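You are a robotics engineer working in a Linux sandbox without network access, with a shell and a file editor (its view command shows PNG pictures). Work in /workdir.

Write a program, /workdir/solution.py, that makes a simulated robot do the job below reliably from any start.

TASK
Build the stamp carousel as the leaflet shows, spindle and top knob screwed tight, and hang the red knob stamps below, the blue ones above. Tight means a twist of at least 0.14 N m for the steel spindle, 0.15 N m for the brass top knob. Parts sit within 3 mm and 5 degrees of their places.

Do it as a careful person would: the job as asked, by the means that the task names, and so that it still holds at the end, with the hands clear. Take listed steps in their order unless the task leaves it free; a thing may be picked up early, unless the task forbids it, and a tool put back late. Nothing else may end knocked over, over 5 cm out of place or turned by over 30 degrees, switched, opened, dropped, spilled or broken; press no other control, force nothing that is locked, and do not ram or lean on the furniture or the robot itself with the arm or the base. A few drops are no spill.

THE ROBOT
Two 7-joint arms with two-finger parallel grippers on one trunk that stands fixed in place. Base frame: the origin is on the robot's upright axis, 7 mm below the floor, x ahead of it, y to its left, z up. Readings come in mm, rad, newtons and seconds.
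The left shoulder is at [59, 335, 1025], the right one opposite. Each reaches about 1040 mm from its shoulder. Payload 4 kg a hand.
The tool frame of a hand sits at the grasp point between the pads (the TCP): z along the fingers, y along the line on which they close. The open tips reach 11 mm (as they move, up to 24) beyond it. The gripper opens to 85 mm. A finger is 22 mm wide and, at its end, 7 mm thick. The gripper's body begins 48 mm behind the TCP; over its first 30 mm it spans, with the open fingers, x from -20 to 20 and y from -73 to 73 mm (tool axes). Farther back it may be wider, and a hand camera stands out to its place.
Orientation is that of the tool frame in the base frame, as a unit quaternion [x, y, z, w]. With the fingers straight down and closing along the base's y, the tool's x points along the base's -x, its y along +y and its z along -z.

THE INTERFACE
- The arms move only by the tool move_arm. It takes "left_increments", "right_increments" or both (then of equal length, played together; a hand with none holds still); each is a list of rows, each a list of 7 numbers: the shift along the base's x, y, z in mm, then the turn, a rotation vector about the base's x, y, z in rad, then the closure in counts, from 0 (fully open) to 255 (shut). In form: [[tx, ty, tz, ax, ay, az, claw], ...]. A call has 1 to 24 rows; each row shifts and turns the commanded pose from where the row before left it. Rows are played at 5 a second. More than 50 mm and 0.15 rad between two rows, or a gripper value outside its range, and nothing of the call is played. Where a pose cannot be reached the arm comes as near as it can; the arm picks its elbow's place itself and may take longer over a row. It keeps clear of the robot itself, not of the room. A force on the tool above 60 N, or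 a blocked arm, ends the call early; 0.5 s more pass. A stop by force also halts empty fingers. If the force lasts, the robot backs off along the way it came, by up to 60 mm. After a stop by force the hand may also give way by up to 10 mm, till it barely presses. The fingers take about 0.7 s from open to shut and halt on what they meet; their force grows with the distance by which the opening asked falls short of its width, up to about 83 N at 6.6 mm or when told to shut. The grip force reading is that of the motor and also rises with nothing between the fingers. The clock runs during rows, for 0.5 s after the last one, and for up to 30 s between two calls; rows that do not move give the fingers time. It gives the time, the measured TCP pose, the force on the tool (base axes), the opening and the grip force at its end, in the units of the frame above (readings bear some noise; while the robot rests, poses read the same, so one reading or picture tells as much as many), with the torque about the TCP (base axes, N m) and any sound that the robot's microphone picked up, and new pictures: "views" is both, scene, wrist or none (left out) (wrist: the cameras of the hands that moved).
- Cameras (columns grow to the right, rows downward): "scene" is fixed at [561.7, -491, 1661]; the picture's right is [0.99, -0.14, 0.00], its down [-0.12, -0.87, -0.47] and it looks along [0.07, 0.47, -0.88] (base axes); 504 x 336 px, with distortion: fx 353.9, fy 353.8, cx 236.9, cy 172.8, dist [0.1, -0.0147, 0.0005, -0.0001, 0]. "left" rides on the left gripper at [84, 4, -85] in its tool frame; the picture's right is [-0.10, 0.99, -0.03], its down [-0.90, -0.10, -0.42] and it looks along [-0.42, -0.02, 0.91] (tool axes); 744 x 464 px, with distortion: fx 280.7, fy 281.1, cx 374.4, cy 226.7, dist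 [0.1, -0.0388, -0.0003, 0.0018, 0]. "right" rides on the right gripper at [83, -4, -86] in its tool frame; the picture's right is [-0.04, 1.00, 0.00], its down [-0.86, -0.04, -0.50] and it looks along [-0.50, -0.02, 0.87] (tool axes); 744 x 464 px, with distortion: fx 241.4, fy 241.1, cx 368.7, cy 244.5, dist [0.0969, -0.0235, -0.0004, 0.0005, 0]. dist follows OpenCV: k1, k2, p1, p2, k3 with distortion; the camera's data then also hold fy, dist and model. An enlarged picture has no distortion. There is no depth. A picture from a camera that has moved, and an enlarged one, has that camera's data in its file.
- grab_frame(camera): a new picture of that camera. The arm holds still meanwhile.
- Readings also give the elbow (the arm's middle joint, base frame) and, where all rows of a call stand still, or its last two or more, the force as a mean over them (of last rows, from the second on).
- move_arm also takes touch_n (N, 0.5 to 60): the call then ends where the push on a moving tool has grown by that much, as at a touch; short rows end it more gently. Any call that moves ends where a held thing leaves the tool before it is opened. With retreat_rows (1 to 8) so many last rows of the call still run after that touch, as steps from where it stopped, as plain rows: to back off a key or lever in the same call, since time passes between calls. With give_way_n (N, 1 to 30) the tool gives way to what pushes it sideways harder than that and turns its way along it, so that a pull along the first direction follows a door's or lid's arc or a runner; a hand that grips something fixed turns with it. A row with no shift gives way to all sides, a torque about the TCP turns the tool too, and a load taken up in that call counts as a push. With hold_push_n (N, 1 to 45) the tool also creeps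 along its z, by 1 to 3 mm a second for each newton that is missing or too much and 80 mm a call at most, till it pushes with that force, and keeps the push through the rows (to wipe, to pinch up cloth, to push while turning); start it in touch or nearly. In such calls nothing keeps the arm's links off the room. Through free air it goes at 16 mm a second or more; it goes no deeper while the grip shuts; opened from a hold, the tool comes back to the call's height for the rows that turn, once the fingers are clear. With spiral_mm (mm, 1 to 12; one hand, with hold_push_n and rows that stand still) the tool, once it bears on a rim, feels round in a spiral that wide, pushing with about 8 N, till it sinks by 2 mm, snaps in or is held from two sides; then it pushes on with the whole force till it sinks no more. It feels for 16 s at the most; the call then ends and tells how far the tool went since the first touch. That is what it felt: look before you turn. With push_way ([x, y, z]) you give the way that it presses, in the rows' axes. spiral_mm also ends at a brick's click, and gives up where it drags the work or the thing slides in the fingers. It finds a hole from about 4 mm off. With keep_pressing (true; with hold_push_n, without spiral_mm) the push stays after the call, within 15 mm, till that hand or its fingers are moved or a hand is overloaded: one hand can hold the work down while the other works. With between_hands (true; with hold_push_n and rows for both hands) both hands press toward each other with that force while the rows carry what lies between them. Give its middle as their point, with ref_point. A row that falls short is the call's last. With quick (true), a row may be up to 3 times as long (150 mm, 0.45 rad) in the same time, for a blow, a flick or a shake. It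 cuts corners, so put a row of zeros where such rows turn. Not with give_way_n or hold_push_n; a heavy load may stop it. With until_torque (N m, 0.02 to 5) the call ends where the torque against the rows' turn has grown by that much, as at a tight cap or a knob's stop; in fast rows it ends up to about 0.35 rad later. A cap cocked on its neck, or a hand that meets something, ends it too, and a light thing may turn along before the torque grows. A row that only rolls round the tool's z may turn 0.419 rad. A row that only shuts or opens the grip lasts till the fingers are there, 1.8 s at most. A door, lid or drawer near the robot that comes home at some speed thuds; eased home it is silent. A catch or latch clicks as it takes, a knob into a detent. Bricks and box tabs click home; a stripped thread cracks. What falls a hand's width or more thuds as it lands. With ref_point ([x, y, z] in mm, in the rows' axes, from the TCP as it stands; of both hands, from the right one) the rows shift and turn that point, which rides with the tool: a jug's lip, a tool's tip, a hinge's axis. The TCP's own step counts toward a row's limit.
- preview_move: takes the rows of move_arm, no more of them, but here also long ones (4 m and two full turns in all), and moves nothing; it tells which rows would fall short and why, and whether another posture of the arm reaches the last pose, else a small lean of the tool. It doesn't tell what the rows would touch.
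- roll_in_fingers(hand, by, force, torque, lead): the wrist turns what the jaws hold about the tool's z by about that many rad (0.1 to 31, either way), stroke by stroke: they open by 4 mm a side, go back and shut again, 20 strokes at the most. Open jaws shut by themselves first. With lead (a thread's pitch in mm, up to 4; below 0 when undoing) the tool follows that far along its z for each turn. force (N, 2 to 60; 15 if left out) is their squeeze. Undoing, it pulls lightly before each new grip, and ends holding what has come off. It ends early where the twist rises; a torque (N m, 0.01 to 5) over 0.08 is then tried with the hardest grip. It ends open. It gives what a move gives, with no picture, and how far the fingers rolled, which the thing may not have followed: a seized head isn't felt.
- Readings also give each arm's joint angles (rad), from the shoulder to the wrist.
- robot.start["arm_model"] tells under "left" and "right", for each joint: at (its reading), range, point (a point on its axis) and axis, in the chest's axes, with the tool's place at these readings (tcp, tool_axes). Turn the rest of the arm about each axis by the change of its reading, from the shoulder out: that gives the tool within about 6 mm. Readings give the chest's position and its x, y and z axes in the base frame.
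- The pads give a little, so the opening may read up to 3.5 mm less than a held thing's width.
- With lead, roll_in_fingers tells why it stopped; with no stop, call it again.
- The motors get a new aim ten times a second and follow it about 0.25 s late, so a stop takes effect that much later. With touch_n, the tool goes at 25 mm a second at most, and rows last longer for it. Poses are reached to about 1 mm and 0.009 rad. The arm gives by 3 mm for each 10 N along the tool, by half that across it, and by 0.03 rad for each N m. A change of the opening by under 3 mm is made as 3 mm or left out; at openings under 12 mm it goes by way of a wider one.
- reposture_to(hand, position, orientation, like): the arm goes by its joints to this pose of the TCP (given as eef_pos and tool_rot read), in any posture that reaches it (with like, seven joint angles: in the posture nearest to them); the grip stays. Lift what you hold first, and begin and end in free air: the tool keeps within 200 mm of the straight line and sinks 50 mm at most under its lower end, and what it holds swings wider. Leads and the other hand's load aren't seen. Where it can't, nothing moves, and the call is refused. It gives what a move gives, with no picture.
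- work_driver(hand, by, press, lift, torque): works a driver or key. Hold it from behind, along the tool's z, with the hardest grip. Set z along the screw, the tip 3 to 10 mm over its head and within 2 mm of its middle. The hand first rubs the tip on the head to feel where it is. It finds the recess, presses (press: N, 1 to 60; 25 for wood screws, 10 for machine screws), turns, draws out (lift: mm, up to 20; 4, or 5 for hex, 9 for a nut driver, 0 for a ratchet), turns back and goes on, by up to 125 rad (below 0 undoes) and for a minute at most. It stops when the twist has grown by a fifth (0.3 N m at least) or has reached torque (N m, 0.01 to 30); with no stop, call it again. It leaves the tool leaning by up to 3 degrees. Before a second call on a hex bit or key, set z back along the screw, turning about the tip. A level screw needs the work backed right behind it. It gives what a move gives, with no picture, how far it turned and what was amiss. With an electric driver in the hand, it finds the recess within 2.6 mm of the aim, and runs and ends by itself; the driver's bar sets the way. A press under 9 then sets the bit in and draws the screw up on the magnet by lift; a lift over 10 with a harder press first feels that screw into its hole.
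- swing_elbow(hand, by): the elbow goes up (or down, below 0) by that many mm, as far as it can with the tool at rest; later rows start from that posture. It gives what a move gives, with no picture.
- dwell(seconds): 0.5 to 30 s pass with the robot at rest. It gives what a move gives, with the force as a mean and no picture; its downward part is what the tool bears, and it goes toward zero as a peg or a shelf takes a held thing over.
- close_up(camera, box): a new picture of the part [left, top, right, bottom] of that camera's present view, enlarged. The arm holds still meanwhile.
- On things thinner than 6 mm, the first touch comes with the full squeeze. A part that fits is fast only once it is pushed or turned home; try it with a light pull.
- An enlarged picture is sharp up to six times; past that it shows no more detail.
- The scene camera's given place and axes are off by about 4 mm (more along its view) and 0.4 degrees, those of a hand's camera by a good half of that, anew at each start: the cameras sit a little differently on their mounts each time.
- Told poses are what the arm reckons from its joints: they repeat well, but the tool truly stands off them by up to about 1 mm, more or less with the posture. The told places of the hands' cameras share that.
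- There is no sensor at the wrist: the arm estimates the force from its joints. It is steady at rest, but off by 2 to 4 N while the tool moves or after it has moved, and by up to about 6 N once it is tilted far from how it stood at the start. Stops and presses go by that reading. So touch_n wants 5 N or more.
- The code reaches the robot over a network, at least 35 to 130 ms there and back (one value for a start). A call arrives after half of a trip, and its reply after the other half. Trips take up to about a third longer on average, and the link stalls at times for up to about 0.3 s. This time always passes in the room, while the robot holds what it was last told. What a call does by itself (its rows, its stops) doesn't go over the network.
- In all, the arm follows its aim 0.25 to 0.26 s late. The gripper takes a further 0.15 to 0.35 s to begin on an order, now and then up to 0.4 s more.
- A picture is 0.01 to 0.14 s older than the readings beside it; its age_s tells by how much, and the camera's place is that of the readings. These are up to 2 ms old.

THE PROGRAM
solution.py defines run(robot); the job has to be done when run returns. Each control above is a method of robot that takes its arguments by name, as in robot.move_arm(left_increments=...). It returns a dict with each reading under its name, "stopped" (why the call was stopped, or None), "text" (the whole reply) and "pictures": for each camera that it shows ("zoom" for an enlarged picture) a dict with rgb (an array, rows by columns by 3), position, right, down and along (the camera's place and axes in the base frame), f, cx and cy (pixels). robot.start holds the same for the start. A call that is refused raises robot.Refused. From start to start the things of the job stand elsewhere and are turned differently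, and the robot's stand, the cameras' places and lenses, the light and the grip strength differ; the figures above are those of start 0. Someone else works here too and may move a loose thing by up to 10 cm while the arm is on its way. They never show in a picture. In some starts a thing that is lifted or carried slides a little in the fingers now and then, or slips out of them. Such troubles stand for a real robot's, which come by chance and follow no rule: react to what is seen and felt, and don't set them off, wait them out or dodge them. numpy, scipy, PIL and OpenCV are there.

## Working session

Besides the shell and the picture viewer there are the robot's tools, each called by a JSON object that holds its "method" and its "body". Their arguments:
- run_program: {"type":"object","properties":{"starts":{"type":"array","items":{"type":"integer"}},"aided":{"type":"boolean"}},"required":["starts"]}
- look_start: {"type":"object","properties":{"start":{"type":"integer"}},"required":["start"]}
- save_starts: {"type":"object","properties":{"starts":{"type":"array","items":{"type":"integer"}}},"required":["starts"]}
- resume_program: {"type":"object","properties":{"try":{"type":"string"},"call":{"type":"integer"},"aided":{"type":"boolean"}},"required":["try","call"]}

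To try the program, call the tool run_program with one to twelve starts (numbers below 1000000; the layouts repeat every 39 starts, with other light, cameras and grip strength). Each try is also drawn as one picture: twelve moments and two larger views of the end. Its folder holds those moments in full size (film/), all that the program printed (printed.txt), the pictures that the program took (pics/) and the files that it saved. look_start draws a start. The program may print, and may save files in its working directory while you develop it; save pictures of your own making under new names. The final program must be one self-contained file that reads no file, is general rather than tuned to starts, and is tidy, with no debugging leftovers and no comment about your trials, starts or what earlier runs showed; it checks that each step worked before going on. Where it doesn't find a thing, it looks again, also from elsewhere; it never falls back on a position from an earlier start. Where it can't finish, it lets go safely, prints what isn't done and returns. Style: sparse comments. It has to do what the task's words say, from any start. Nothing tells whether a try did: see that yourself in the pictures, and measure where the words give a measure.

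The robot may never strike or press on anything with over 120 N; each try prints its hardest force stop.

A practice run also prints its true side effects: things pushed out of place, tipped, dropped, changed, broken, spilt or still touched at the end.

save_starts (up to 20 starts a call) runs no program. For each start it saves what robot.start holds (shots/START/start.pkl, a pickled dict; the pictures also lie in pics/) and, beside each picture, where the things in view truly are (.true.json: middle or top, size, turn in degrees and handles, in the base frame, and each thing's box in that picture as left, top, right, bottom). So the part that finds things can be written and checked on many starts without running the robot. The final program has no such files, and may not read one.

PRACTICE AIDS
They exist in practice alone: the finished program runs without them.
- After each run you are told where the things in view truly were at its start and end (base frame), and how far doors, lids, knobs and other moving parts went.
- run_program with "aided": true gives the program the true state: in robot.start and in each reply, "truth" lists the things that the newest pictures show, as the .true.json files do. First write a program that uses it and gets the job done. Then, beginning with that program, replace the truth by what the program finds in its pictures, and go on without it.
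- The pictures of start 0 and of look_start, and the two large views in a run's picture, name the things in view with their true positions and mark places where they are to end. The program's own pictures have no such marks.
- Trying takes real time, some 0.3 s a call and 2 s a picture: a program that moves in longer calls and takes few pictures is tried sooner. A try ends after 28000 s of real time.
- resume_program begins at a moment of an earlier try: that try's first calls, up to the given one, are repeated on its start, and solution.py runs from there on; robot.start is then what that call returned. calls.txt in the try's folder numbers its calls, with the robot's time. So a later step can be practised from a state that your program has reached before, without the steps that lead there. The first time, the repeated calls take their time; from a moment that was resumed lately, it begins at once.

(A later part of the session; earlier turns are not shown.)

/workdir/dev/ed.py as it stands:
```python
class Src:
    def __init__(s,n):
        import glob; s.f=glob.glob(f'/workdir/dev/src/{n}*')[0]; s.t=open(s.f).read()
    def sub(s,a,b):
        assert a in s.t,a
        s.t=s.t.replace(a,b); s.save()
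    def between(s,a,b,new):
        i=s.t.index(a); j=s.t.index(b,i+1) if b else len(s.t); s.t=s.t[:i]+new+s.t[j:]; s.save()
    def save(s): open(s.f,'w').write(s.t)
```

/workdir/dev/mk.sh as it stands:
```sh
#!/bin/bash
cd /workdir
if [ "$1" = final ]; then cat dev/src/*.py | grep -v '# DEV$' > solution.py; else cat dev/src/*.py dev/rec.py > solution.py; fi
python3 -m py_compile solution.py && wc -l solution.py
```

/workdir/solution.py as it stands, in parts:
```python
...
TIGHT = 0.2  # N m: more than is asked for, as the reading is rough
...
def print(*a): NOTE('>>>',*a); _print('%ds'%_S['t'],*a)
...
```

```bash
cd /workdir && grep -v "cand\|hung\|watch\|sight" runs/030_start119/notes.txt | cut -c1-260 | head -70
```

```text
28 767s again [0.0 0.0 0.0] ()
37 808s inspect red stamp 0.558 [460.7 -0.3 764.8] 90.7
37 808s fetch red stamp 1000.0 0.22 8.2
37 808s move over red stamp 1001.1 0.634
37 808s shove 6 (-0.284 992.0 992.6 -0.953 -1.2 -0.466 5.4 992.0 992.6 994.1 996.6 2.9) ([407.0 2.0 831.0] [433.2 30.4 785.1] [447.6 -5.8 785.1] [462.1 -42.0 785.1])
65 867s inspect red stamp 0.58 [475.7 -52.2 764.3] 89.8
65 867s fetch red stamp 1000.0 0.22 8.2
65 867s move over red stamp 2.1 1.1
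71 883s pick red stamp left 1.1 [455.3 -53.6 764.4] [-1.6 1.0 -0.1] 0.814
78 898s put down red stamp [508.0 -140.0 746.5] 0.754
80 903s      ! move_arm stopped in row 12 (left hand): the force on the tool changed by as muc
94 923s inspect red stamp 0.691 [510.2 -140.8 776.9] 0.364
94 923s fetch red stamp 4.21e-05 0.22 1.1
97 928s pick red stamp right 0 [510.2 -140.7 797.4] [-0.2 1.0 -0.0] 0.83
112 948s   slid 0 0.284 [-0.8 2.8 -1.8]
120 962s >>> Not done: the black tube is not on; the small wheel is not on; the knob is not on; the spindle is not tight; 4 of the blue stamps are not in place.
```

```bash
cd /workdir && python3 - <<'E'
import sys; sys.path.insert(0,'dev')
from ed import Src
s=Src('70')
s.sub('''TIGHT = 0.2  # N m: more than is asked for, as the reading is rough
''','''TIGHT, MARGIN = 0.15, 0.05  # N m; the reading is rough
''')
s.sub('''        tight = any(min(pair) > TIGHT for pair in itertools.pairwise(twists))
''','''        tight = any(min(pair) > TIGHT + MARGIN / (1 + self.failures) for pair in itertools.pairwise(twists))
''')
s.sub("# The pads may slip on the thin spindle below TIGHT. The knob's twist passes through it and proves both.","# The pads may slip early on the thin spindle. The knob's twist passes through it and proves both.")
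E
dev/mk.sh final; awk 'length>120' solution.py; grep -n "DEV\|NOTE\|SNAP\|TRACE\|truth\|open(" solution.py; python3 -m pyflakes solution.py 2>&1 | head; python3 - <<'E'
import ast,re,collections
t=open('/workdir/solution.py').read(); T=ast.parse(t)
names=[n.name for n in ast.walk(T) if isinstance(n,(ast.FunctionDef,ast.ClassDef))]+[x.id for n in T.body if isinstance(n,ast.Assign) for tt in n.targets for x in ast.walk(tt) if isinstance(x,ast.Name)]+[a.asname or a.name for n in T.body if isinstance(n,(ast.Import,ast.ImportFrom)) for a in n.names]
print([n for n in names if len(re.findall(r'\b'+n+r'\b',t))<2])
E
cat dev/src/20_view.py dev/src/30_fit.py | grep -v '# DEV$'
```

```text
1849 solution.py
python3.13: No module named pyflakes
['__matmul__']
# ---------------------------------------------------------------- pictures

class View:
    """A picture from a hand's camera, placed by that arm's present estimate of the camera's mount."""

    def __init__(self, picture, arm):
        self.arm, self.rgb, self.gap = arm, picture["rgb"], arm.width
        self.size = self.rgb.shape[1::-1]
        self.focus = np.array([picture["f"], picture.get("fy", picture["f"])])
        self.middle = np.array([picture["cx"], picture["cy"]])
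        self.dist = picture.get("dist", np.zeros(5))
        self.told = camera_pose(picture)
        self.tool = Pose(self.told.p - arm.pose.R @ arm.bracket.p, arm.pose.R)
        self.hand, self.error = Hand(self.tool, self.gap, arm.bracket), np.zeros(6)
        self.remount()

    def remount(self):
        shift, twist = (self.arm.mount + self.error).reshape(2, 3) @ self.tool.R.T
        self.pose = self.told.turned(twist).shifted(shift)
        self.hand.pose = self.tool.shifted(self.tool.R @ self.error[:3])

    def moved_to(self, tool, hand=None):
        view = copy.copy(self)
        view.tool, view.told, view.hand = tool, tool @ self.arm.bracket, hand or copy.copy(self.hand)
        view.remount()
        return view

    def project(self, points):
        x, y, z = np.moveaxis(self.pose.to_local(points), -1, 0)
        x, y = x / np.maximum(z, 1.0), y / np.maximum(z, 1.0)
        k1, k2, p1, p2 = self.dist[:4]
        r2 = np.minimum(x * x + y * y, 3.2)
        gain = 1 + (k1 + k2 * r2) * r2 + 2 * np.clip(p1 * y + p2 * x, -0.01, 0.01)
        return np.stack([x * gain + p2 * r2, y * gain + p1 * r2], -1) * self.focus + self.middle

    def frames(self, points, margin=3):
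        pixels = self.project(points)
        return ((pixels > margin) & (pixels < np.subtract(self.size, margin + 1))).all(-1)

    def shows(self, points, margin=3):
        shown = self.frames(points, margin)
        shown[shown] = ~self.hand.hides(points[shown], self.pose.p, count=10)
        return shown

    def normals(self, points, across):
        """The picture's directions across an outline, and how many pixels a millimetre makes there."""
        pixels = self.project(points)
        along = unit(self.project(points + np.cross(across, unit(points - self.pose.p))) - pixels)
        normals = along[:, ::-1] * [1, -1]
        return normals, abs(dot(self.project(points + across) - pixels, normals))

    def slopes(self):
        return [np.int16(4096 * image) for image in slopes(self.rgb)]

    def contrast(self, pixels, normals):
        x, y = np.moveaxis(np.float32(pixels), -1, 0)
        dx, dy = (cv2.remap(image, x, y, cv2.INTER_LINEAR, borderMode=cv2.BORDER_REPLICATE) for image in self.slopes)
        return contrast(dx, dy, normals) / 4096

    def cues(self):
        """Coarse maps for searching, from 0 to 255: edges in eight directions, then the hues."""
        shrink = min(1.0, 300 / self.focus[0])
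        rgb = cv2.resize(self.rgb, None, fx=shrink, fy=shrink, interpolation=cv2.INTER_AREA)
        dx, dy = slopes(cv2.medianBlur(rgb, 3))
        maps = [firmness(contrast(dx, dy, way)) for way in heading(np.arange(8) * np.pi / 8).astype(np.float32)]
        maps = [cv2.GaussianBlur(image, (0, 0), 0.8) for image in maps]
        r, g, b = cv2.split(cv2.GaussianBlur(rgb, (0, 0), 1).astype(np.float32) + 8)
        for value, weak, strong in [(1 - g / r, 0.35, 0.55), (1 - r / g, 0.08, 0.2), (1 - g / b, 0.12, 0.3),
                                    (1 - b / g, 0.3, 0.5), (np.maximum(r, g) + 4 * abs(g - b), 120, 70),
                                    (np.minimum(r, b), 80, 130)]:
            maps.append(np.clip((value - weak) / (strong - weak), 0, 1))
        return np.array([np.uint8(255 * image + 0.5) for image in maps]), shrink


def camera_pose(picture):
    axes = np.column_stack([picture[key] for key in ("right", "down", "along")])
    return Pose(picture["position"], Rotation.from_matrix(axes).as_matrix())


def slopes(rgb):
    tones = cv2.GaussianBlur(np.sqrt(rgb.astype(np.float32) + 12), (0, 0), 0.7)
    return [cv2.Sobel(tones, cv2.CV_32F, dx, 1 - dx, scale=1 / 8) for dx in (1, 0)]


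def contrast(dx, dy, normal):
    c, s = normal[..., :1], normal[..., 1:2]
    return np.maximum(norm(dx * c + dy * s) - norm(dy * c - dx * s), 0)


def firmness(strength):
    return strength ** 2 / (strength ** 2 + 0.3 ** 2)


# ---------------------------------------------------------------- fitting outlines

SIZE = "the common size of all parts"
LIKELY, SURE = 0.47, 0.6


def spread(shift, twist, axes=np.eye(3), lever=np.zeros(3)):
    """How far a pose may be off, as a matrix that scales six unit errors; lever leads from its pivot to its middle."""
    scales = np.kron(np.eye(2), axes) * np.r_[np.ones(3) * shift, np.ones(3) * twist]
    scales[:3, 3:] = np.cross(scales[3:, 3:].T, lever).T
    return scales


class Trace:
    """The contrast across a body's outline in one view, up to reach mm from it."""

    def __init__(self, body, view, reach, others):
        self.body, self.view = body, view
        self.points, self.across = body.seen(view, others)
        if len(self.points):
            normals, zoom = view.normals(self.points, self.across)
            self.grain = 1 / np.median(zoom)
            self.reach, self.step = max(reach, 2.5 * self.grain), 0.6 * self.grain
            self.half = int(self.reach / self.step) + 1
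            self.offsets = self.step * np.arange(-self.half, self.half + 1)
            pixels = view.project(self.points[:, None] + self.offsets[:, None] * self.across[:, None])
            self.strength = view.contrast(pixels, normals[:, None])

    def lever(self, thing):
        """How a small move of the thing shifts each point across the outline."""
        if thing is self.body:
            return np.hstack([self.across, np.cross(self.points - thing.middle, self.across)])
        if thing is self.view or thing is self.view.arm:
            axes = self.view.tool.R
            return -np.hstack([self.across @ axes, np.cross(self.points - self.view.pose.p, self.across) @ axes])
        if thing is SIZE and isinstance(self.body, Part):
            return dot(self.across, self.points - self.body.pose.p)[:, None]
        return np.zeros((len(self.points), 1 if thing is SIZE else 6))

    def votes(self, shifts):
        index = np.clip(np.rint(shifts / self.step).astype(int) + self.half + 1, 0, 2 * self.half + 2)
        table = gaussian_filter1d(firmness(self.strength / 2), self.reach / self.step / 12, axis=1)
        return np.take_along_axis(np.pad(table, ((0, 0), (1, 1))), index, 1).sum(0)

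    def matches(self):
        """For each point the offset of the likeliest edge and the trust in it."""
        before, here, after = self.strength[:, :-2], self.strength[:, 1:-1], self.strength[:, 2:]
        peak = (here > before) & (here >= after)
        offsets = self.offsets[1:-1] + peak * self.step * (after - before) / (4 * here - 2 * before - 2 * after + 1e-9)
        near = peak * np.exp(-2.5 * (offsets / self.reach) ** 2)
        best = np.arange(len(here)), (near * here / (here + 1.0)).argmax(1)
        return offsets[best], (near * firmness(here))[best]


def nudge(thing, by, bodies):
    if thing is SIZE:
        for part in bodies:
            if isinstance(part, Part):
                part.scale *= 1 + by[0]
    elif isinstance(thing, Part):
        thing.pose = thing.pose.turned(by[3:], thing.middle).shifted(by[:3])
    elif isinstance(thing, View):
        thing.error = thing.error + by
    else:
        thing.mount = thing.mount + by


def fit(pairs, slack, reaches=(3, 2, 1.2, 0.8, 0.8), others=(), jump=None):
    """Moves the things in slack until the outlines of the (body, view) pairs lie on the pictures' edges.

    The thing named as jump is first tried at many places, to get past nearer wrong edges.
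    """
    bodies = list(dict.fromkeys(body for body, _ in pairs))
    moved = {thing: np.zeros(len(scales)) for thing, scales in slack.items()}

    def trace(reach):
        for _, view in pairs:
            view.remount()
        return [t for t in (Trace(*pair, reach, others) for pair in pairs) if len(t.points)]

    def move(thing, by):
        moved[thing] += by
        nudge(thing, slack[thing] @ by, bodies)

    if jump is not None:
        tries = np.random.default_rng(0).normal(size=(6, 3000)) * np.linspace(0, 1.5, 3000) ** 0.5
        votes = sum(t.votes(t.lever(jump) @ slack[jump] @ tries) for t in trace(2 * reaches[0]))
        move(jump, tries[:, np.argmax(votes * (1 - 0.008 * dot(tries.T, tries.T)))])
    for reach in reaches:
        traces = trace(reach)
        if not traces:
            break
        levers = np.vstack([np.hstack([t.lever(thing) @ slack[thing] for thing in slack]) for t in traces])
        offsets, trust = np.hstack([t.matches() for t in traces])
        noise = np.hstack([np.full(len(t.points), np.hypot(0.5 * t.grain, 0.2)) for t in traces])
        prior, step = np.hstack(list(moved.values())), np.zeros(levers.shape[1])
        for tolerance in (reach + noise, reach / 3 + noise, noise, noise):
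            weights = trust / (2 * noise) ** 2 / (1 + ((offsets - levers @ step) / tolerance) ** 2)
            weighted = levers.T * weights
            step = np.linalg.solve(weighted @ levers + np.eye(len(step)), weighted @ offsets - prior)
        for thing, by in zip(slack, np.split(step, np.cumsum([len(scales) for scales in slack.values()]))):
            move(thing, by)
    traces = trace(1.2)
    for body in bodies:
        trust = np.hstack([[0.0] * 5] + [t.matches()[1] for t in traces if t.body is body])
        body.quality, body.evidence = trust.mean(), len(trust) - 5


def settle(part, views, slack, others=(), reach=3.0):
    fit([(part, view) for view in views], {part: slack}, (reach, reach / 2, 1.0, 0.8), others, jump=part)
    return part


def likeness(part, views, shifts=np.zeros((1, 3)), edges=56):
    """How well the views bear out the part's outline and hue at each of the shifts."""
    total, weight = np.zeros(len(shifts)), 0.0
    for view in views:
        if not view.frames(np.array([part.pose.p, part.top]), -10).any():
            continue
        points, across = part.outline(view.pose.p, rough=True)
        some = np.linspace(0, len(points) - 1, edges).astype(int)
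        points, across = points[some], across[some]
        layers = np.rint(bearing(view.normals(points, across)[0]) * 8 / np.pi).astype(int) % 8
        if part.shape.hue:
            ring = heading(np.arange(18.0))
            patch = part.at(part.shape.grip[0]) + 5 * ring @ view.pose.R.T
            if part.shape.slots:
                patch = part.at(PLATE) + 0.5 * part.shape.radius * ring
            points, layers = np.vstack([points, patch]), np.r_[layers, [part.shape.hue] * len(patch)]
        shown = view.shows(points)
        maps, shrink = view.cues
        pixels = ((view.project(points[shown] + shifts[:, None]) + 0.5) * shrink).astype(int)
        inside = np.clip(pixels, 0, np.subtract(maps.shape[:0:-1], 1))
        found = maps[layers[shown], inside[..., 1], inside[..., 0]] * (pixels == inside).all(-1)
        total += found.sum(1) / 255 / len(points)
        weight += shown.mean()
    return total / (weight + 0.4)


def rating(part, views):
    """Of a part that has just been fitted: over SURE where it is plainly there."""
    if part.shape.hue and likeness(part, views, edges=0)[0] < 0.25:
        return 0.0
    return (part.quality + likeness(part, views)[0]) / 2


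def support(part, views, others):
    traces = [Trace(part, view, 2, others) for view in views]
    return sum(t.matches()[1].sum() for t in traces if len(t.points))


def turns(wheel):
    pitch = 2 * np.pi / wheel.shape.slots
    return [wheel.pose.turned(angle * wheel.pose.axis) for angle in wrap(np.arange(0, pitch, 0.04), pitch)]


def find_slots(wheel, views, others):
    others = [other for other in others if other is not wheel]
    wheel.pose = max(turns(wheel), key=lambda pose: support(wheel.placed(pose), views, others))
```

{"method": "run_program", "body": {"starts": [128,129,130,131,132,133,134,135,136,137]}}

```text
start 128: the program ran to its end; ended at 1193 s after 499 calls; force stops 0; side effects: none; picture: runs/031_start128/film.png
truly, at the start (base frame, mm): iron carousel foot middle [497.0, 76.0, 764.0], turned -95.0 degrees; brass spacer tube middle [373.0, -54.0, 772.0], turned 98.0 degrees; large slotted wheel middle [504.0, 451.0, 757.0], turned 178.0 degrees; red knob stamp middle [303.0, 150.0, 769.0], turned 135.0 degrees; red knob stamp middle [509.0, -267.0, 769.0], turned 96.0 degrees; red knob stamp middle [594.0, 64.0, 777.0], turned 48.0 degrees; red knob stamp middle [346.0, 75.0, 777.0], turned -1.0 degrees; red knob stamp middle [608.0, -154.0, 777.0], turned 19.0 degrees; black spacer tube middle [611.0, 160.0, 776.0], turned 27.0 degrees; small slotted wheel middle [330.0, 328.0, 759.0], turned -77.0 degrees; blue knob stamp middle [315.0, -1.0, 769.0], turned 94.0 degrees; blue knob stamp middle [362.0, 3.0, 777.0], turned 136.0 degrees; blue knob stamp middle [432.0, -51.0, 777.0], turned -73.0 degrees; blue knob stamp middle [560.0, 6.0, 777.0], turned 10.0 degrees; steel spindle middle [579.0, 233.0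, 837.0], turned -50.0 degrees; brass top knob middle [494.0, 260.0, 760.0], turned 168.0 degrees
truly, at the end (base frame, mm): iron carousel foot middle [497.0, 76.0, 764.0], turned -108.0 degrees; brass spacer tube middle [497.0, 76.0, 811.0], turned 101.0 degrees; large slotted wheel middle [497.0, 76.0, 846.0], turned -97.0 degrees; red knob stamp middle [536.0, 118.0, 825.0], turned -146.0 degrees; red knob stamp middle [441.0, 65.0, 825.0], turned 106.0 degrees; red knob stamp middle [550.0, 52.0, 825.0], turned 83.0 degrees; red knob stamp middle [470.0, 126.0, 825.0], turned -16.0 degrees; red knob stamp middle [490.0, 19.0, 825.0], turned 42.0 degrees; black spacer tube middle [497.0, 76.0, 887.0], turned -31.0 degrees; small slotted wheel middle [497.0, 76.0, 927.0], turned -116.0 degrees; blue knob stamp middle [463.0, 92.0, 906.0], turned 128.0 degrees; blue knob stamp middle [481.0, 42.0, 906.0], turned 35.0 degrees; blue knob stamp middle [531.0, 60.0, 906.0], turned -30.0 degrees; blue knob stamp middle [513.0, 111.0, 906.0], turned 149.0 degrees; steel spindle middle [497.0, 76.0, 859.0], turned -2.0 degrees; brass top knob middle [497.0, 76.0, 951.0], turned -144.0 degrees
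Setback: the part left the fingers.
The carousel is built and all stamps hang on it.

start 129: the program ran to its end; ended at 1155 s after 532 calls; force stops 0; side effects: none; picture: runs/031_start129/film.png
truly, at the start (base frame, mm): iron carousel foot middle [432.0, 133.0, 773.0], turned 3.0 degrees; brass spacer tube middle [605.0, 180.0, 780.0], turned -79.0 degrees; large slotted wheel middle [615.0, 272.0, 767.0], turned 19.0 degrees; red knob stamp middle [561.0, 140.0, 785.0], turned 70.0 degrees; red knob stamp middle [669.0, -260.0, 785.0], turned -19.0 degrees; red knob stamp middle [593.0, -186.0, 785.0], turned 168.0 degrees; red knob stamp middle [724.0, -217.0, 778.0], turned 113.0 degrees; red knob stamp middle [647.0, -64.0, 785.0], turned -109.0 degrees; black spacer tube middle [629.0, 58.0, 785.0], turned 106.0 degrees; small slotted wheel middle [450.0, 302.0, 767.0], turned 97.0 degrees; blue knob stamp middle [682.0, 115.0, 785.0], turned 3.0 degrees; blue knob stamp middle [639.0, -107.0, 785.0], turned -3.0 degrees; blue knob stamp middle [494.0, -338.0, 761.0], turned 0.0 degrees; blue knob stamp middle [530.0, -155.0, 785.0], turned -46.0 degrees; steel spindle middle [664.0, 162.0, 844.0], turned 74.0 degrees; brass top knob middle [384.0, 16.0, 761.0], turned -123.0 degrees
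truly, at the end (base frame, mm): iron carousel foot middle [430.0, 135.0, 773.0], turned -26.0 degrees; brass spacer tube middle [430.0, 134.0, 819.0], turned -16.0 degrees; large slotted wheel middle [430.0, 135.0, 854.0], turned -19.0 degrees; red knob stamp middle [465.0, 180.0, 833.0], turned 19.0 degrees; red knob stamp middle [485.0, 117.0, 833.0], turned -7.0 degrees; red knob stamp middle [398.0, 181.0, 833.0], turned 128.0 degrees; red knob stamp middle [430.0, 78.0, 833.0], turned 113.0 degrees; red knob stamp middle [376.0, 117.0, 833.0], turned -77.0 degrees; black spacer tube middle [431.0, 135.0, 894.0], turned 66.0 degrees; small slotted wheel middle [431.0, 135.0, 934.0], turned 71.0 degrees; blue knob stamp middle [395.0, 147.0, 913.0], turned 104.0 degrees; blue knob stamp middle [466.0, 123.0, 913.0], turned -51.0 degrees; blue knob stamp middle [443.0, 170.0, 913.0], turned 123.0 degrees; blue knob stamp middle [418.0, 99.0, 913.0], turned -20.0 degrees; steel spindle middle [430.0, 135.0, 867.0], turned -111.0 degrees; brass top knob middle [430.0, 135.0, 958.0], turned 116.0 degrees
Setback: the part left the fingers.
The carousel is built and all stamps hang on it.

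start 130: the program ran to its end; ended at 1165 s after 480 calls; force stops 0; side effects: none; picture: runs/031_start130/film.png
truly, at the start (base frame, mm): iron carousel foot middle [486.0, 67.0, 763.0], turned -84.0 degrees; brass spacer tube middle [366.0, 204.0, 771.0], turned 50.0 degrees; large slotted wheel middle [542.0, 291.0, 757.0], turned -44.0 degrees; red knob stamp middle [346.0, -184.0, 768.0], turned -1.0 degrees; red knob stamp middle [472.0, -127.0, 776.0], turned -77.0 degrees; red knob stamp middle [350.0, -12.0, 772.0], turned 44.0 degrees; red knob stamp middle [345.0, 73.0, 772.0], turned -78.0 degrees; red knob stamp middle [655.0, 26.0, 776.0], turned 143.0 degrees; black spacer tube middle [611.0, 83.0, 775.0], turned 99.0 degrees; small slotted wheel middle [413.0, 399.0, 756.0], turned 105.0 degrees; blue knob stamp middle [511.0, -63.0, 776.0], turned 55.0 degrees; blue knob stamp middle [479.0, -32.0, 776.0], turned 58.0 degrees; blue knob stamp middle [398.0, -190.0, 776.0], turned -120.0 degrees; blue knob stamp middle [549.0, -303.0, 768.0], turned 51.0 degrees; steel spindle middle [594.0, 167.0, 836.0], turned -10.0 degrees; brass top knob middle [369.0, 113.0, 758.0], turned -4.0 degrees
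truly, at the end (base frame, mm): iron carousel foot middle [487.0, 68.0, 763.0], turned -111.0 degrees; brass spacer tube middle [487.0, 69.0, 810.0], turned 44.0 degrees; large slotted wheel middle [487.0, 69.0, 846.0], turned -68.0 degrees; red knob stamp middle [508.0, 15.0, 825.0], turned 8.0 degrees; red knob stamp middle [443.0, 32.0, 825.0], turned -54.0 degrees; red knob stamp middle [439.0, 99.0, 825.0], turned 86.0 degrees; red knob stamp middle [545.0, 73.0, 825.0], turned -10.0 degrees; red knob stamp middle [502.0, 125.0, 825.0], turned 83.0 degrees; black spacer tube middle [487.0, 68.0, 886.0], turned 64.0 degrees; small slotted wheel middle [488.0, 68.0, 927.0], turned 22.0 degrees; blue knob stamp middle [474.0, 104.0, 905.0], turned 47.0 degrees; blue knob stamp middle [523.0, 82.0, 905.0], turned 140.0 degrees; blue knob stamp middle [452.0, 55.0, 905.0], turned -144.0 degrees; blue knob stamp middle [502.0, 33.0, 905.0], turned 146.0 degrees; steel spindle middle [487.0, 68.0, 858.0], turned -157.0 degrees; brass top knob middle [487.0, 68.0, 951.0], turned 5.0 degrees
The carousel is built and all stamps hang on it.

start 131: the program ran to its end; ended at 2164 s after 1033 calls; force stops 0; side effects: none; picture: runs/031_start131/film.png
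truly, at the start (base frame, mm): iron carousel foot middle [423.0, -81.0, 773.0], turned -97.0 degrees; brass spacer tube middle [434.0, -209.0, 781.0], turned -156.0 degrees; large slotted wheel middle [550.0, 254.0, 768.0], turned 76.0 degrees; red knob stamp middle [378.0, -356.0, 786.0], turned 46.0 degrees; red knob stamp middle [243.0, 15.0, 778.0], turned 176.0 degrees; red knob stamp middle [445.0, -431.0, 778.0], turned 16.0 degrees; red knob stamp middle [311.0, -31.0, 786.0], turned -106.0 degrees; red knob stamp middle [379.0, -235.0, 786.0], turned -74.0 degrees; black spacer tube middle [595.0, -26.0, 763.0], turned 90.0 degrees; small slotted wheel middle [305.0, 260.0, 768.0], turned -59.0 degrees; blue knob stamp middle [514.0, -123.0, 786.0], turned 14.0 degrees; blue knob stamp middle [325.0, -291.0, 786.0], turned 139.0 degrees; blue knob stamp middle [554.0, -58.0, 786.0], turned -150.0 degrees; blue knob stamp middle [310.0, -351.0, 786.0], turned -74.0 degrees; steel spindle middle [516.0, 25.0, 846.0], turned 91.0 degrees; brass top knob middle [239.0, -89.0, 761.0], turned 44.0 degrees
truly, at the end (base frame, mm): iron carousel foot middle [421.0, -81.0, 773.0], turned -125.0 degrees; brass spacer tube middle [421.0, -81.0, 820.0], turned -139.0 degrees; large slotted wheel middle [421.0, -81.0, 856.0], turned 36.0 degrees; red knob stamp middle [364.0, -81.0, 835.0], turned 60.0 degrees; red knob stamp middle [468.0, -47.0, 835.0], turned 67.0 degrees; red knob stamp middle [403.0, -135.0, 835.0], turned 29.0 degrees; red knob stamp middle [468.0, -114.0, 835.0], turned 89.0 degrees; red knob stamp middle [403.0, -26.0, 835.0], turned -57.0 degrees; black spacer tube middle [421.0, -81.0, 896.0], turned 169.0 degrees; small slotted wheel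 middle [421.0, -81.0, 936.0], turned -17.0 degrees; blue knob stamp middle [458.0, -93.0, 915.0], turned 41.0 degrees; blue knob stamp middle [385.0, -70.0, 915.0], turned -103.0 degrees; blue knob stamp middle [410.0, -118.0, 915.0], turned -119.0 degrees; blue knob stamp middle [432.0, -45.0, 915.0], turned -45.0 degrees; steel spindle middle [421.0, -81.0, 868.0], turned -81.0 degrees; brass top knob middle [421.0, -81.0, 960.0], turned -159.0 degrees
Setback: the brass tube is not on the carousel.
Setback: the brass tube is not where it was.
Setback: the brass tube is not where it was.
Setback: the brass tube is not where it was.
Setback: the brass tube is not where it was.
Setback: the arm fell short.
Setback: the part left the fingers.
Setback: the part left the fingers.
Setback: the fingers met something beside the black tube.
Setback: the black tube is not on the carousel.
The carousel is built and all stamps hang on it.

start 132: the program ran to its end; ended at 1090 s after 485 calls; force stops 0; side effects: none; picture: runs/031_start132/film.png
truly, at the start (base frame, mm): iron carousel foot middle [499.0, -47.0, 762.0], turned -4.0 degrees; brass spacer tube middle [389.0, -224.0, 770.0], turned 38.0 degrees; large slotted wheel middle [626.0, 295.0, 756.0], turned -12.0 degrees; red knob stamp middle [406.0, -282.0, 775.0], turned 138.0 degrees; red knob stamp middle [547.0, -357.0, 775.0], turned -77.0 degrees; red knob stamp middle [590.0, -239.0, 775.0], turned 92.0 degrees; red knob stamp middle [391.0, -336.0, 775.0], turned -124.0 degrees; red knob stamp middle [286.0, -283.0, 771.0], turned -85.0 degrees; black spacer tube middle [308.0, 74.0, 767.0], turned 46.0 degrees; small slotted wheel middle [399.0, 321.0, 756.0], turned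 -179.0 degrees; blue knob stamp middle [605.0, -325.0, 775.0], turned -57.0 degrees; blue knob stamp middle [320.0, -89.0, 775.0], turned -81.0 degrees; blue knob stamp middle [385.0, -50.0, 775.0], turned -135.0 degrees; blue knob stamp middle [519.0, -143.0, 775.0], turned -22.0 degrees; steel spindle middle [593.0, 115.0, 837.0], turned -176.0 degrees; brass top knob middle [333.0, 35.0, 757.0], turned 109.0 degrees
truly, at the end (base frame, mm): iron carousel foot middle [499.0, -47.0, 762.0], turned -27.0 degrees; brass spacer tube middle [499.0, -47.0, 810.0], turned 32.0 degrees; large slotted wheel middle [499.0, -47.0, 847.0], turned -76.0 degrees; red knob stamp middle [559.0, -51.0, 826.0], turned 149.0 degrees; red knob stamp middle [514.0, -105.0, 826.0], turned -33.0 degrees; red knob stamp middle [448.0, -79.0, 826.0], turned 64.0 degrees; red knob stamp middle [453.0, -8.0, 826.0], turned -58.0 degrees; red knob stamp middle [521.0, 9.0, 826.0], turned 43.0 degrees; black spacer tube middle [499.0, -48.0, 889.0], turned 39.0 degrees; small slotted wheel middle [499.0, -47.0, 931.0], turned 68.0 degrees; blue knob stamp middle [484.0, -84.0, 909.0], turned -5.0 degrees; blue knob stamp middle [513.0, -11.0, 909.0], turned -89.0 degrees; blue knob stamp middle [462.0, -32.0, 909.0], turned -158.0 degrees; blue knob stamp middle [535.0, -62.0, 909.0], turned 2.0 degrees; steel spindle middle [499.0, -47.0, 861.0], turned -121.0 degrees; brass top knob middle [499.0, -47.0, 957.0], turned 165.0 degrees
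The carousel is built and all stamps hang on it.

start 133: the program ran to its end; ended at 1102 s after 501 calls; force stops 0; side effects: none; picture: runs/031_start133/film.png
truly, at the start (base frame, mm): iron carousel foot middle [503.0, -59.0, 771.0], turned 171.0 degrees; brass spacer tube middle [376.0, -140.0, 779.0], turned 136.0 degrees; large slotted wheel middle [555.0, 256.0, 765.0], turned 149.0 degrees; red knob stamp middle [320.0, -275.0, 784.0], turned -32.0 degrees; red knob stamp middle [435.0, -176.0, 784.0], turned 16.0 degrees; red knob stamp middle [301.0, -347.0, 784.0], turned -113.0 degrees; red knob stamp middle [592.0, -437.0, 776.0], turned -70.0 degrees; red knob stamp middle [530.0, -319.0, 784.0], turned 172.0 degrees; black spacer tube middle [346.0, -56.0, 784.0], turned -90.0 degrees; small slotted wheel middle [387.0, 267.0, 765.0], turned -2.0 degrees; blue knob stamp middle [378.0, -283.0, 784.0], turned -4.0 degrees; blue knob stamp middle [581.0, -359.0, 784.0], turned -179.0 degrees; blue knob stamp middle [400.0, -384.0, 784.0], turned -145.0 degrees; blue knob stamp middle [635.0, 61.0, 784.0], turned -156.0 degrees; steel spindle middle [579.0, 30.0, 846.0], turned -27.0 degrees; brass top knob middle [429.0, 127.0, 766.0], turned 155.0 degrees
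truly, at the end (base frame, mm): iron carousel foot middle [503.0, -58.0, 771.0], turned 142.0 degrees; large slotted wheel middle [503.0, -58.0, 857.0], turned 116.0 degrees; red knob stamp middle [546.0, -16.0, 835.0], turned -48.0 degrees; red knob stamp middle [477.0, -4.0, 835.0], turned 40.0 degrees; red knob stamp middle [555.0, -86.0, 835.0], turned -141.0 degrees; red knob stamp middle [444.0, -65.0, 835.0], turned -17.0 degrees; red knob stamp middle [492.0, -117.0, 835.0], turned 102.0 degrees; black spacer tube middle [503.0, -58.0, 898.0], turned -165.0 degrees; small slotted wheel middle [503.0, -58.0, 940.0], turned -101.0 degrees; blue knob stamp middle [542.0, -66.0, 918.0], turned -44.0 degrees; blue knob stamp middle [496.0, -97.0, 918.0], turned -116.0 degrees; blue knob stamp middle [464.0, -50.0, 918.0], turned -171.0 degrees; blue knob stamp middle [511.0, -19.0, 918.0], turned 133.0 degrees; steel spindle middle [503.0, -58.0, 870.0], turned 126.0 degrees; brass top knob middle [503.0, -58.0, 965.0], turned -22.0 degrees
Setback: the red stamp is no longer in the hand.
The carousel is built and all stamps hang on it.

start 134: the program ran to its end; ended at 1389 s after 754 calls; force stops 0; side effects: none; picture: runs/031_start134/film.png
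truly, at the start (base frame, mm): iron carousel foot middle [551.0, 13.0, 756.0], turned -93.0 degrees; brass spacer tube middle [621.0, 143.0, 764.0], turned 40.0 degrees; large slotted wheel middle [526.0, 257.0, 750.0], turned 38.0 degrees; red knob stamp middle [440.0, -350.0, 770.0], turned -147.0 degrees; red knob stamp middle [694.0, -257.0, 766.0], turned 89.0 degrees; red knob stamp middle [647.0, -74.0, 770.0], turned 107.0 degrees; red knob stamp middle [590.0, -331.0, 770.0], turned 115.0 degrees; red knob stamp middle [375.0, -308.0, 770.0], turned -112.0 degrees; black spacer tube middle [408.0, 35.0, 769.0], turned -141.0 degrees; small slotted wheel middle [327.0, 249.0, 750.0], turned 74.0 degrees; blue knob stamp middle [349.0, -11.0, 770.0], turned 109.0 degrees; blue knob stamp middle [394.0, -92.0, 770.0], turned 8.0 degrees; blue knob stamp middle [443.0, -27.0, 770.0], turned -91.0 degrees; blue knob stamp middle [582.0, -85.0, 770.0], turned 85.0 degrees; steel spindle middle [597.0, 98.0, 832.0], turned -28.0 degrees; brass top knob middle [321.0, -185.0, 745.0], turned -86.0 degrees
truly, at the end (base frame, mm): iron carousel foot middle [552.0, 13.0, 756.0], turned -94.0 degrees; large slotted wheel middle [552.0, 13.0, 843.0], turned 41.0 degrees; red knob stamp middle [604.0, -17.0, 820.0], turned -73.0 degrees; red knob stamp middle [528.0, 68.0, 820.0], turned 112.0 degrees; red knob stamp middle [492.0, 7.0, 820.0], turned 158.0 degrees; red knob stamp middle [539.0, -46.0, 820.0], turned 148.0 degrees; red knob stamp middle [598.0, 54.0, 820.0], turned -158.0 degrees; black spacer tube middle [552.0, 13.0, 885.0], turned -127.0 degrees; small slotted wheel middle [552.0, 13.0, 927.0], turned 5.0 degrees; blue knob stamp middle [349.0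, -11.0, 770.0], turned 109.0 degrees; blue knob stamp middle [394.0, -92.0, 770.0], turned 8.0 degrees; blue knob stamp middle [527.0, -192.0, 770.0], turned -1.0 degrees; blue knob stamp middle [582.0, -85.0, 770.0], turned 85.0 degrees; steel spindle middle [552.0, 13.0, 856.0], turned -119.0 degrees; brass top knob middle [321.0, -185.0, 745.0], turned -86.0 degrees
Setback: the part left the fingers.
Setback: the brass tube did not go on.
Setback: the part left the fingers.
Setback: the knob is not where it was.
Setback: the knob is not where it was.
Setback: the knob is not where it was.
Setback: the knob is not where it was.
Setback: the knob is not where it was.
Setback: the knob is not where it was.
Setback: the knob is not where it was.
Setback: the knob is not where it was.
Stopped: the knob is not where it was.
Not done: the knob is not on; the spindle is not tight; 4 of the blue stamps are not in place.

start 135: the program ran to its end; ended at 1203 s after 520 calls; force stops 0; side effects: none; picture: runs/031_start135/film.png
truly, at the start (base frame, mm): iron carousel foot middle [531.0, 53.0, 763.0], turned -97.0 degrees; brass spacer tube middle [454.0, 157.0, 770.0], turned -8.0 degrees; large slotted wheel middle [511.0, 287.0, 757.0], turned -123.0 degrees; red knob stamp middle [625.0, -279.0, 775.0], turned 86.0 degrees; red knob stamp middle [314.0, -11.0, 775.0], turned -140.0 degrees; red knob stamp middle [370.0, -247.0, 775.0], turned -27.0 degrees; red knob stamp middle [506.0, -133.0, 775.0], turned -132.0 degrees; red knob stamp middle [307.0, -270.0, 771.0], turned 90.0 degrees; black spacer tube middle [278.0, 112.0, 767.0], turned -39.0 degrees; small slotted wheel middle [336.0, 302.0, 757.0], turned -36.0 degrees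; blue knob stamp middle [349.0, -176.0, 775.0], turned -56.0 degrees; blue knob stamp middle [546.0, -338.0, 768.0], turned -116.0 degrees; blue knob stamp middle [421.0, -241.0, 775.0], turned 98.0 degrees; blue knob stamp middle [385.0, -97.0, 775.0], turned -4.0 degrees; steel spindle middle [556.0, 143.0, 837.0], turned -68.0 degrees; brass top knob middle [315.0, 40.0, 758.0], turned 41.0 degrees
truly, at the end (base frame, mm): iron carousel foot middle [531.0, 53.0, 763.0], turned -110.0 degrees; brass spacer tube middle [531.0, 53.0, 811.0], turned 10.0 degrees; large slotted wheel middle [531.0, 54.0, 847.0], turned -31.0 degrees; red knob stamp middle [518.0, -5.0, 825.0], turned 119.0 degrees; red knob stamp middle [576.0, 92.0, 825.0], turned -174.0 degrees; red knob stamp middle [473.0, 49.0, 825.0], turned -39.0 degrees; red knob stamp middle [509.0, 108.0, 825.0], turned -170.0 degrees; red knob stamp middle [582.0, 23.0, 825.0], turned -47.0 degrees; black spacer tube middle [531.0, 53.0, 888.0], turned -22.0 degrees; small slotted wheel middle [531.0, 53.0, 930.0], turned 5.0 degrees; blue knob stamp middle [570.0, 56.0, 908.0], turned 23.0 degrees; blue knob stamp middle [535.0, 14.0, 908.0], turned -36.0 degrees; blue knob stamp middle [493.0, 50.0, 908.0], turned 58.0 degrees; blue knob stamp middle [527.0, 92.0, 908.0], turned -14.0 degrees; steel spindle middle [531.0, 53.0, 860.0], turned 103.0 degrees; brass top knob middle [531.0, 53.0, 955.0], turned -103.0 degrees
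Stopped: no blue stamp was found.
The carousel is built and all stamps hang on it.

start 136: the program ran to its end; ended at 1152 s after 497 calls; force stops 0; side effects: none; picture: runs/031_start136/film.png
truly, at the start (base frame, mm): iron carousel foot middle [465.0, -11.0, 761.0], turned 112.0 degrees; brass spacer tube middle [317.0, -93.0, 761.0], turned -145.0 degrees; large slotted wheel middle [559.0, 397.0, 753.0], turned -141.0 degrees; red knob stamp middle [352.0, 67.0, 774.0], turned 69.0 degrees; red knob stamp middle [305.0, 114.0, 770.0], turned 137.0 degrees; red knob stamp middle [492.0, -180.0, 774.0], turned -110.0 degrees; red knob stamp middle [576.0, -253.0, 774.0], turned -44.0 degrees; red knob stamp middle [595.0, 16.0, 774.0], turned -114.0 degrees; black spacer tube middle [327.0, 386.0, 766.0], turned 130.0 degrees; small slotted wheel middle [369.0, 291.0, 755.0], turned -82.0 degrees; blue knob stamp middle [419.0, 207.0, 774.0], turned 114.0 degrees; blue knob stamp middle [642.0, -272.0, 774.0], turned -174.0 degrees; blue knob stamp middle [318.0, -183.0, 766.0], turned -111.0 degrees; blue knob stamp middle [445.0, -374.0, 749.0], turned 179.0 degrees; steel spindle middle [562.0, 173.0, 835.0], turned -75.0 degrees; brass top knob middle [313.0, -2.0, 748.0], turned 4.0 degrees
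truly, at the end (base frame, mm): iron carousel foot middle [465.0, -11.0, 761.0], turned 101.0 degrees; brass spacer tube middle [465.0, -11.0, 809.0], turned -126.0 degrees; large slotted wheel middle [465.0, -10.0, 846.0], turned -88.0 degrees; red knob stamp middle [429.0, 37.0, 824.0], turned 62.0 degrees; red knob stamp middle [499.0, 38.0, 824.0], turned -166.0 degrees; red knob stamp middle [467.0, -70.0, 824.0], turned -108.0 degrees; red knob stamp middle [410.0, -31.0, 824.0], turned -25.0 degrees; red knob stamp middle [522.0, -27.0, 824.0], turned -131.0 degrees; black spacer tube middle [465.0, -10.0, 887.0], turned 28.0 degrees; small slotted wheel middle [465.0, -10.0, 928.0], turned -142.0 degrees; blue knob stamp middle [440.0, 20.0, 907.0], turned 107.0 degrees; blue knob stamp middle [489.0, -41.0, 907.0], turned 116.0 degrees; blue knob stamp middle [495.0, 14.0, 907.0], turned -132.0 degrees; blue knob stamp middle [434.0, -34.0, 907.0], turned -16.0 degrees; steel spindle middle [465.0, -11.0, 859.0], turned -75.0 degrees; brass top knob middle [465.0, -11.0, 954.0], turned 40.0 degrees
The carousel is built and all stamps hang on it.

start 137: the program ran to its end; ended at 1356 s after 619 calls; force stops 0; side effects: none; picture: runs/031_start137/film.png
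truly, at the start (base frame, mm): iron carousel foot middle [417.0, 27.0, 771.0], turned 89.0 degrees; brass spacer tube middle [471.0, 141.0, 779.0], turned -110.0 degrees; large slotted wheel middle [584.0, 306.0, 765.0], turned 26.0 degrees; red knob stamp middle [560.0, -147.0, 784.0], turned 117.0 degrees; red knob stamp middle [434.0, -238.0, 784.0], turned -24.0 degrees; red knob stamp middle [566.0, -50.0, 784.0], turned -44.0 degrees; red knob stamp middle [519.0, -248.0, 784.0], turned -118.0 degrees; red knob stamp middle [343.0, -284.0, 776.0], turned 36.0 degrees; black spacer tube middle [354.0, 151.0, 776.0], turned -38.0 degrees; small slotted wheel middle [393.0, 389.0, 765.0], turned -123.0 degrees; blue knob stamp middle [612.0, 26.0, 784.0], turned 13.0 degrees; blue knob stamp middle [334.0, -118.0, 776.0], turned 32.0 degrees; blue knob stamp middle [455.0, -126.0, 784.0], turned 139.0 degrees; blue knob stamp middle [619.0, 147.0, 784.0], turned 40.0 degrees; steel spindle middle [608.0, 188.0, 844.0], turned -26.0 degrees; brass top knob middle [655.0, 90.0, 766.0], turned -54.0 degrees
truly, at the end (base frame, mm): iron carousel foot middle [417.0, 28.0, 771.0], turned 73.0 degrees; brass spacer tube middle [417.0, 27.0, 818.0], turned -170.0 degrees; large slotted wheel middle [417.0, 27.0, 854.0], turned -23.0 degrees; red knob stamp middle [361.0, 14.0, 833.0], turned 116.0 degrees; red knob stamp middle [387.0, 77.0, 833.0], turned -83.0 degrees; red knob stamp middle [455.0, 72.0, 833.0], turned -84.0 degrees; red knob stamp middle [412.0, -31.0, 833.0], turned -107.0 degrees; red knob stamp middle [471.0, 5.0, 833.0], turned -24.0 degrees; black spacer tube middle [417.0, 27.0, 895.0], turned -55.0 degrees; small slotted wheel middle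 [417.0, 27.0, 935.0], turned 175.0 degrees; blue knob stamp middle [379.0, 31.0, 914.0], turned 53.0 degrees; blue knob stamp middle [414.0, -11.0, 914.0], turned 160.0 degrees; blue knob stamp middle [455.0, 24.0, 914.0], turned 90.0 degrees; blue knob stamp middle [420.0, 65.0, 914.0], turned -24.0 degrees; steel spindle middle [417.0, 28.0, 867.0], turned 93.0 degrees; brass top knob middle [417.0, 28.0, 960.0], turned 111.0 degrees
Setback: the part left the fingers.
Setback: the part left the fingers.
The carousel is built and all stamps hang on it.
```

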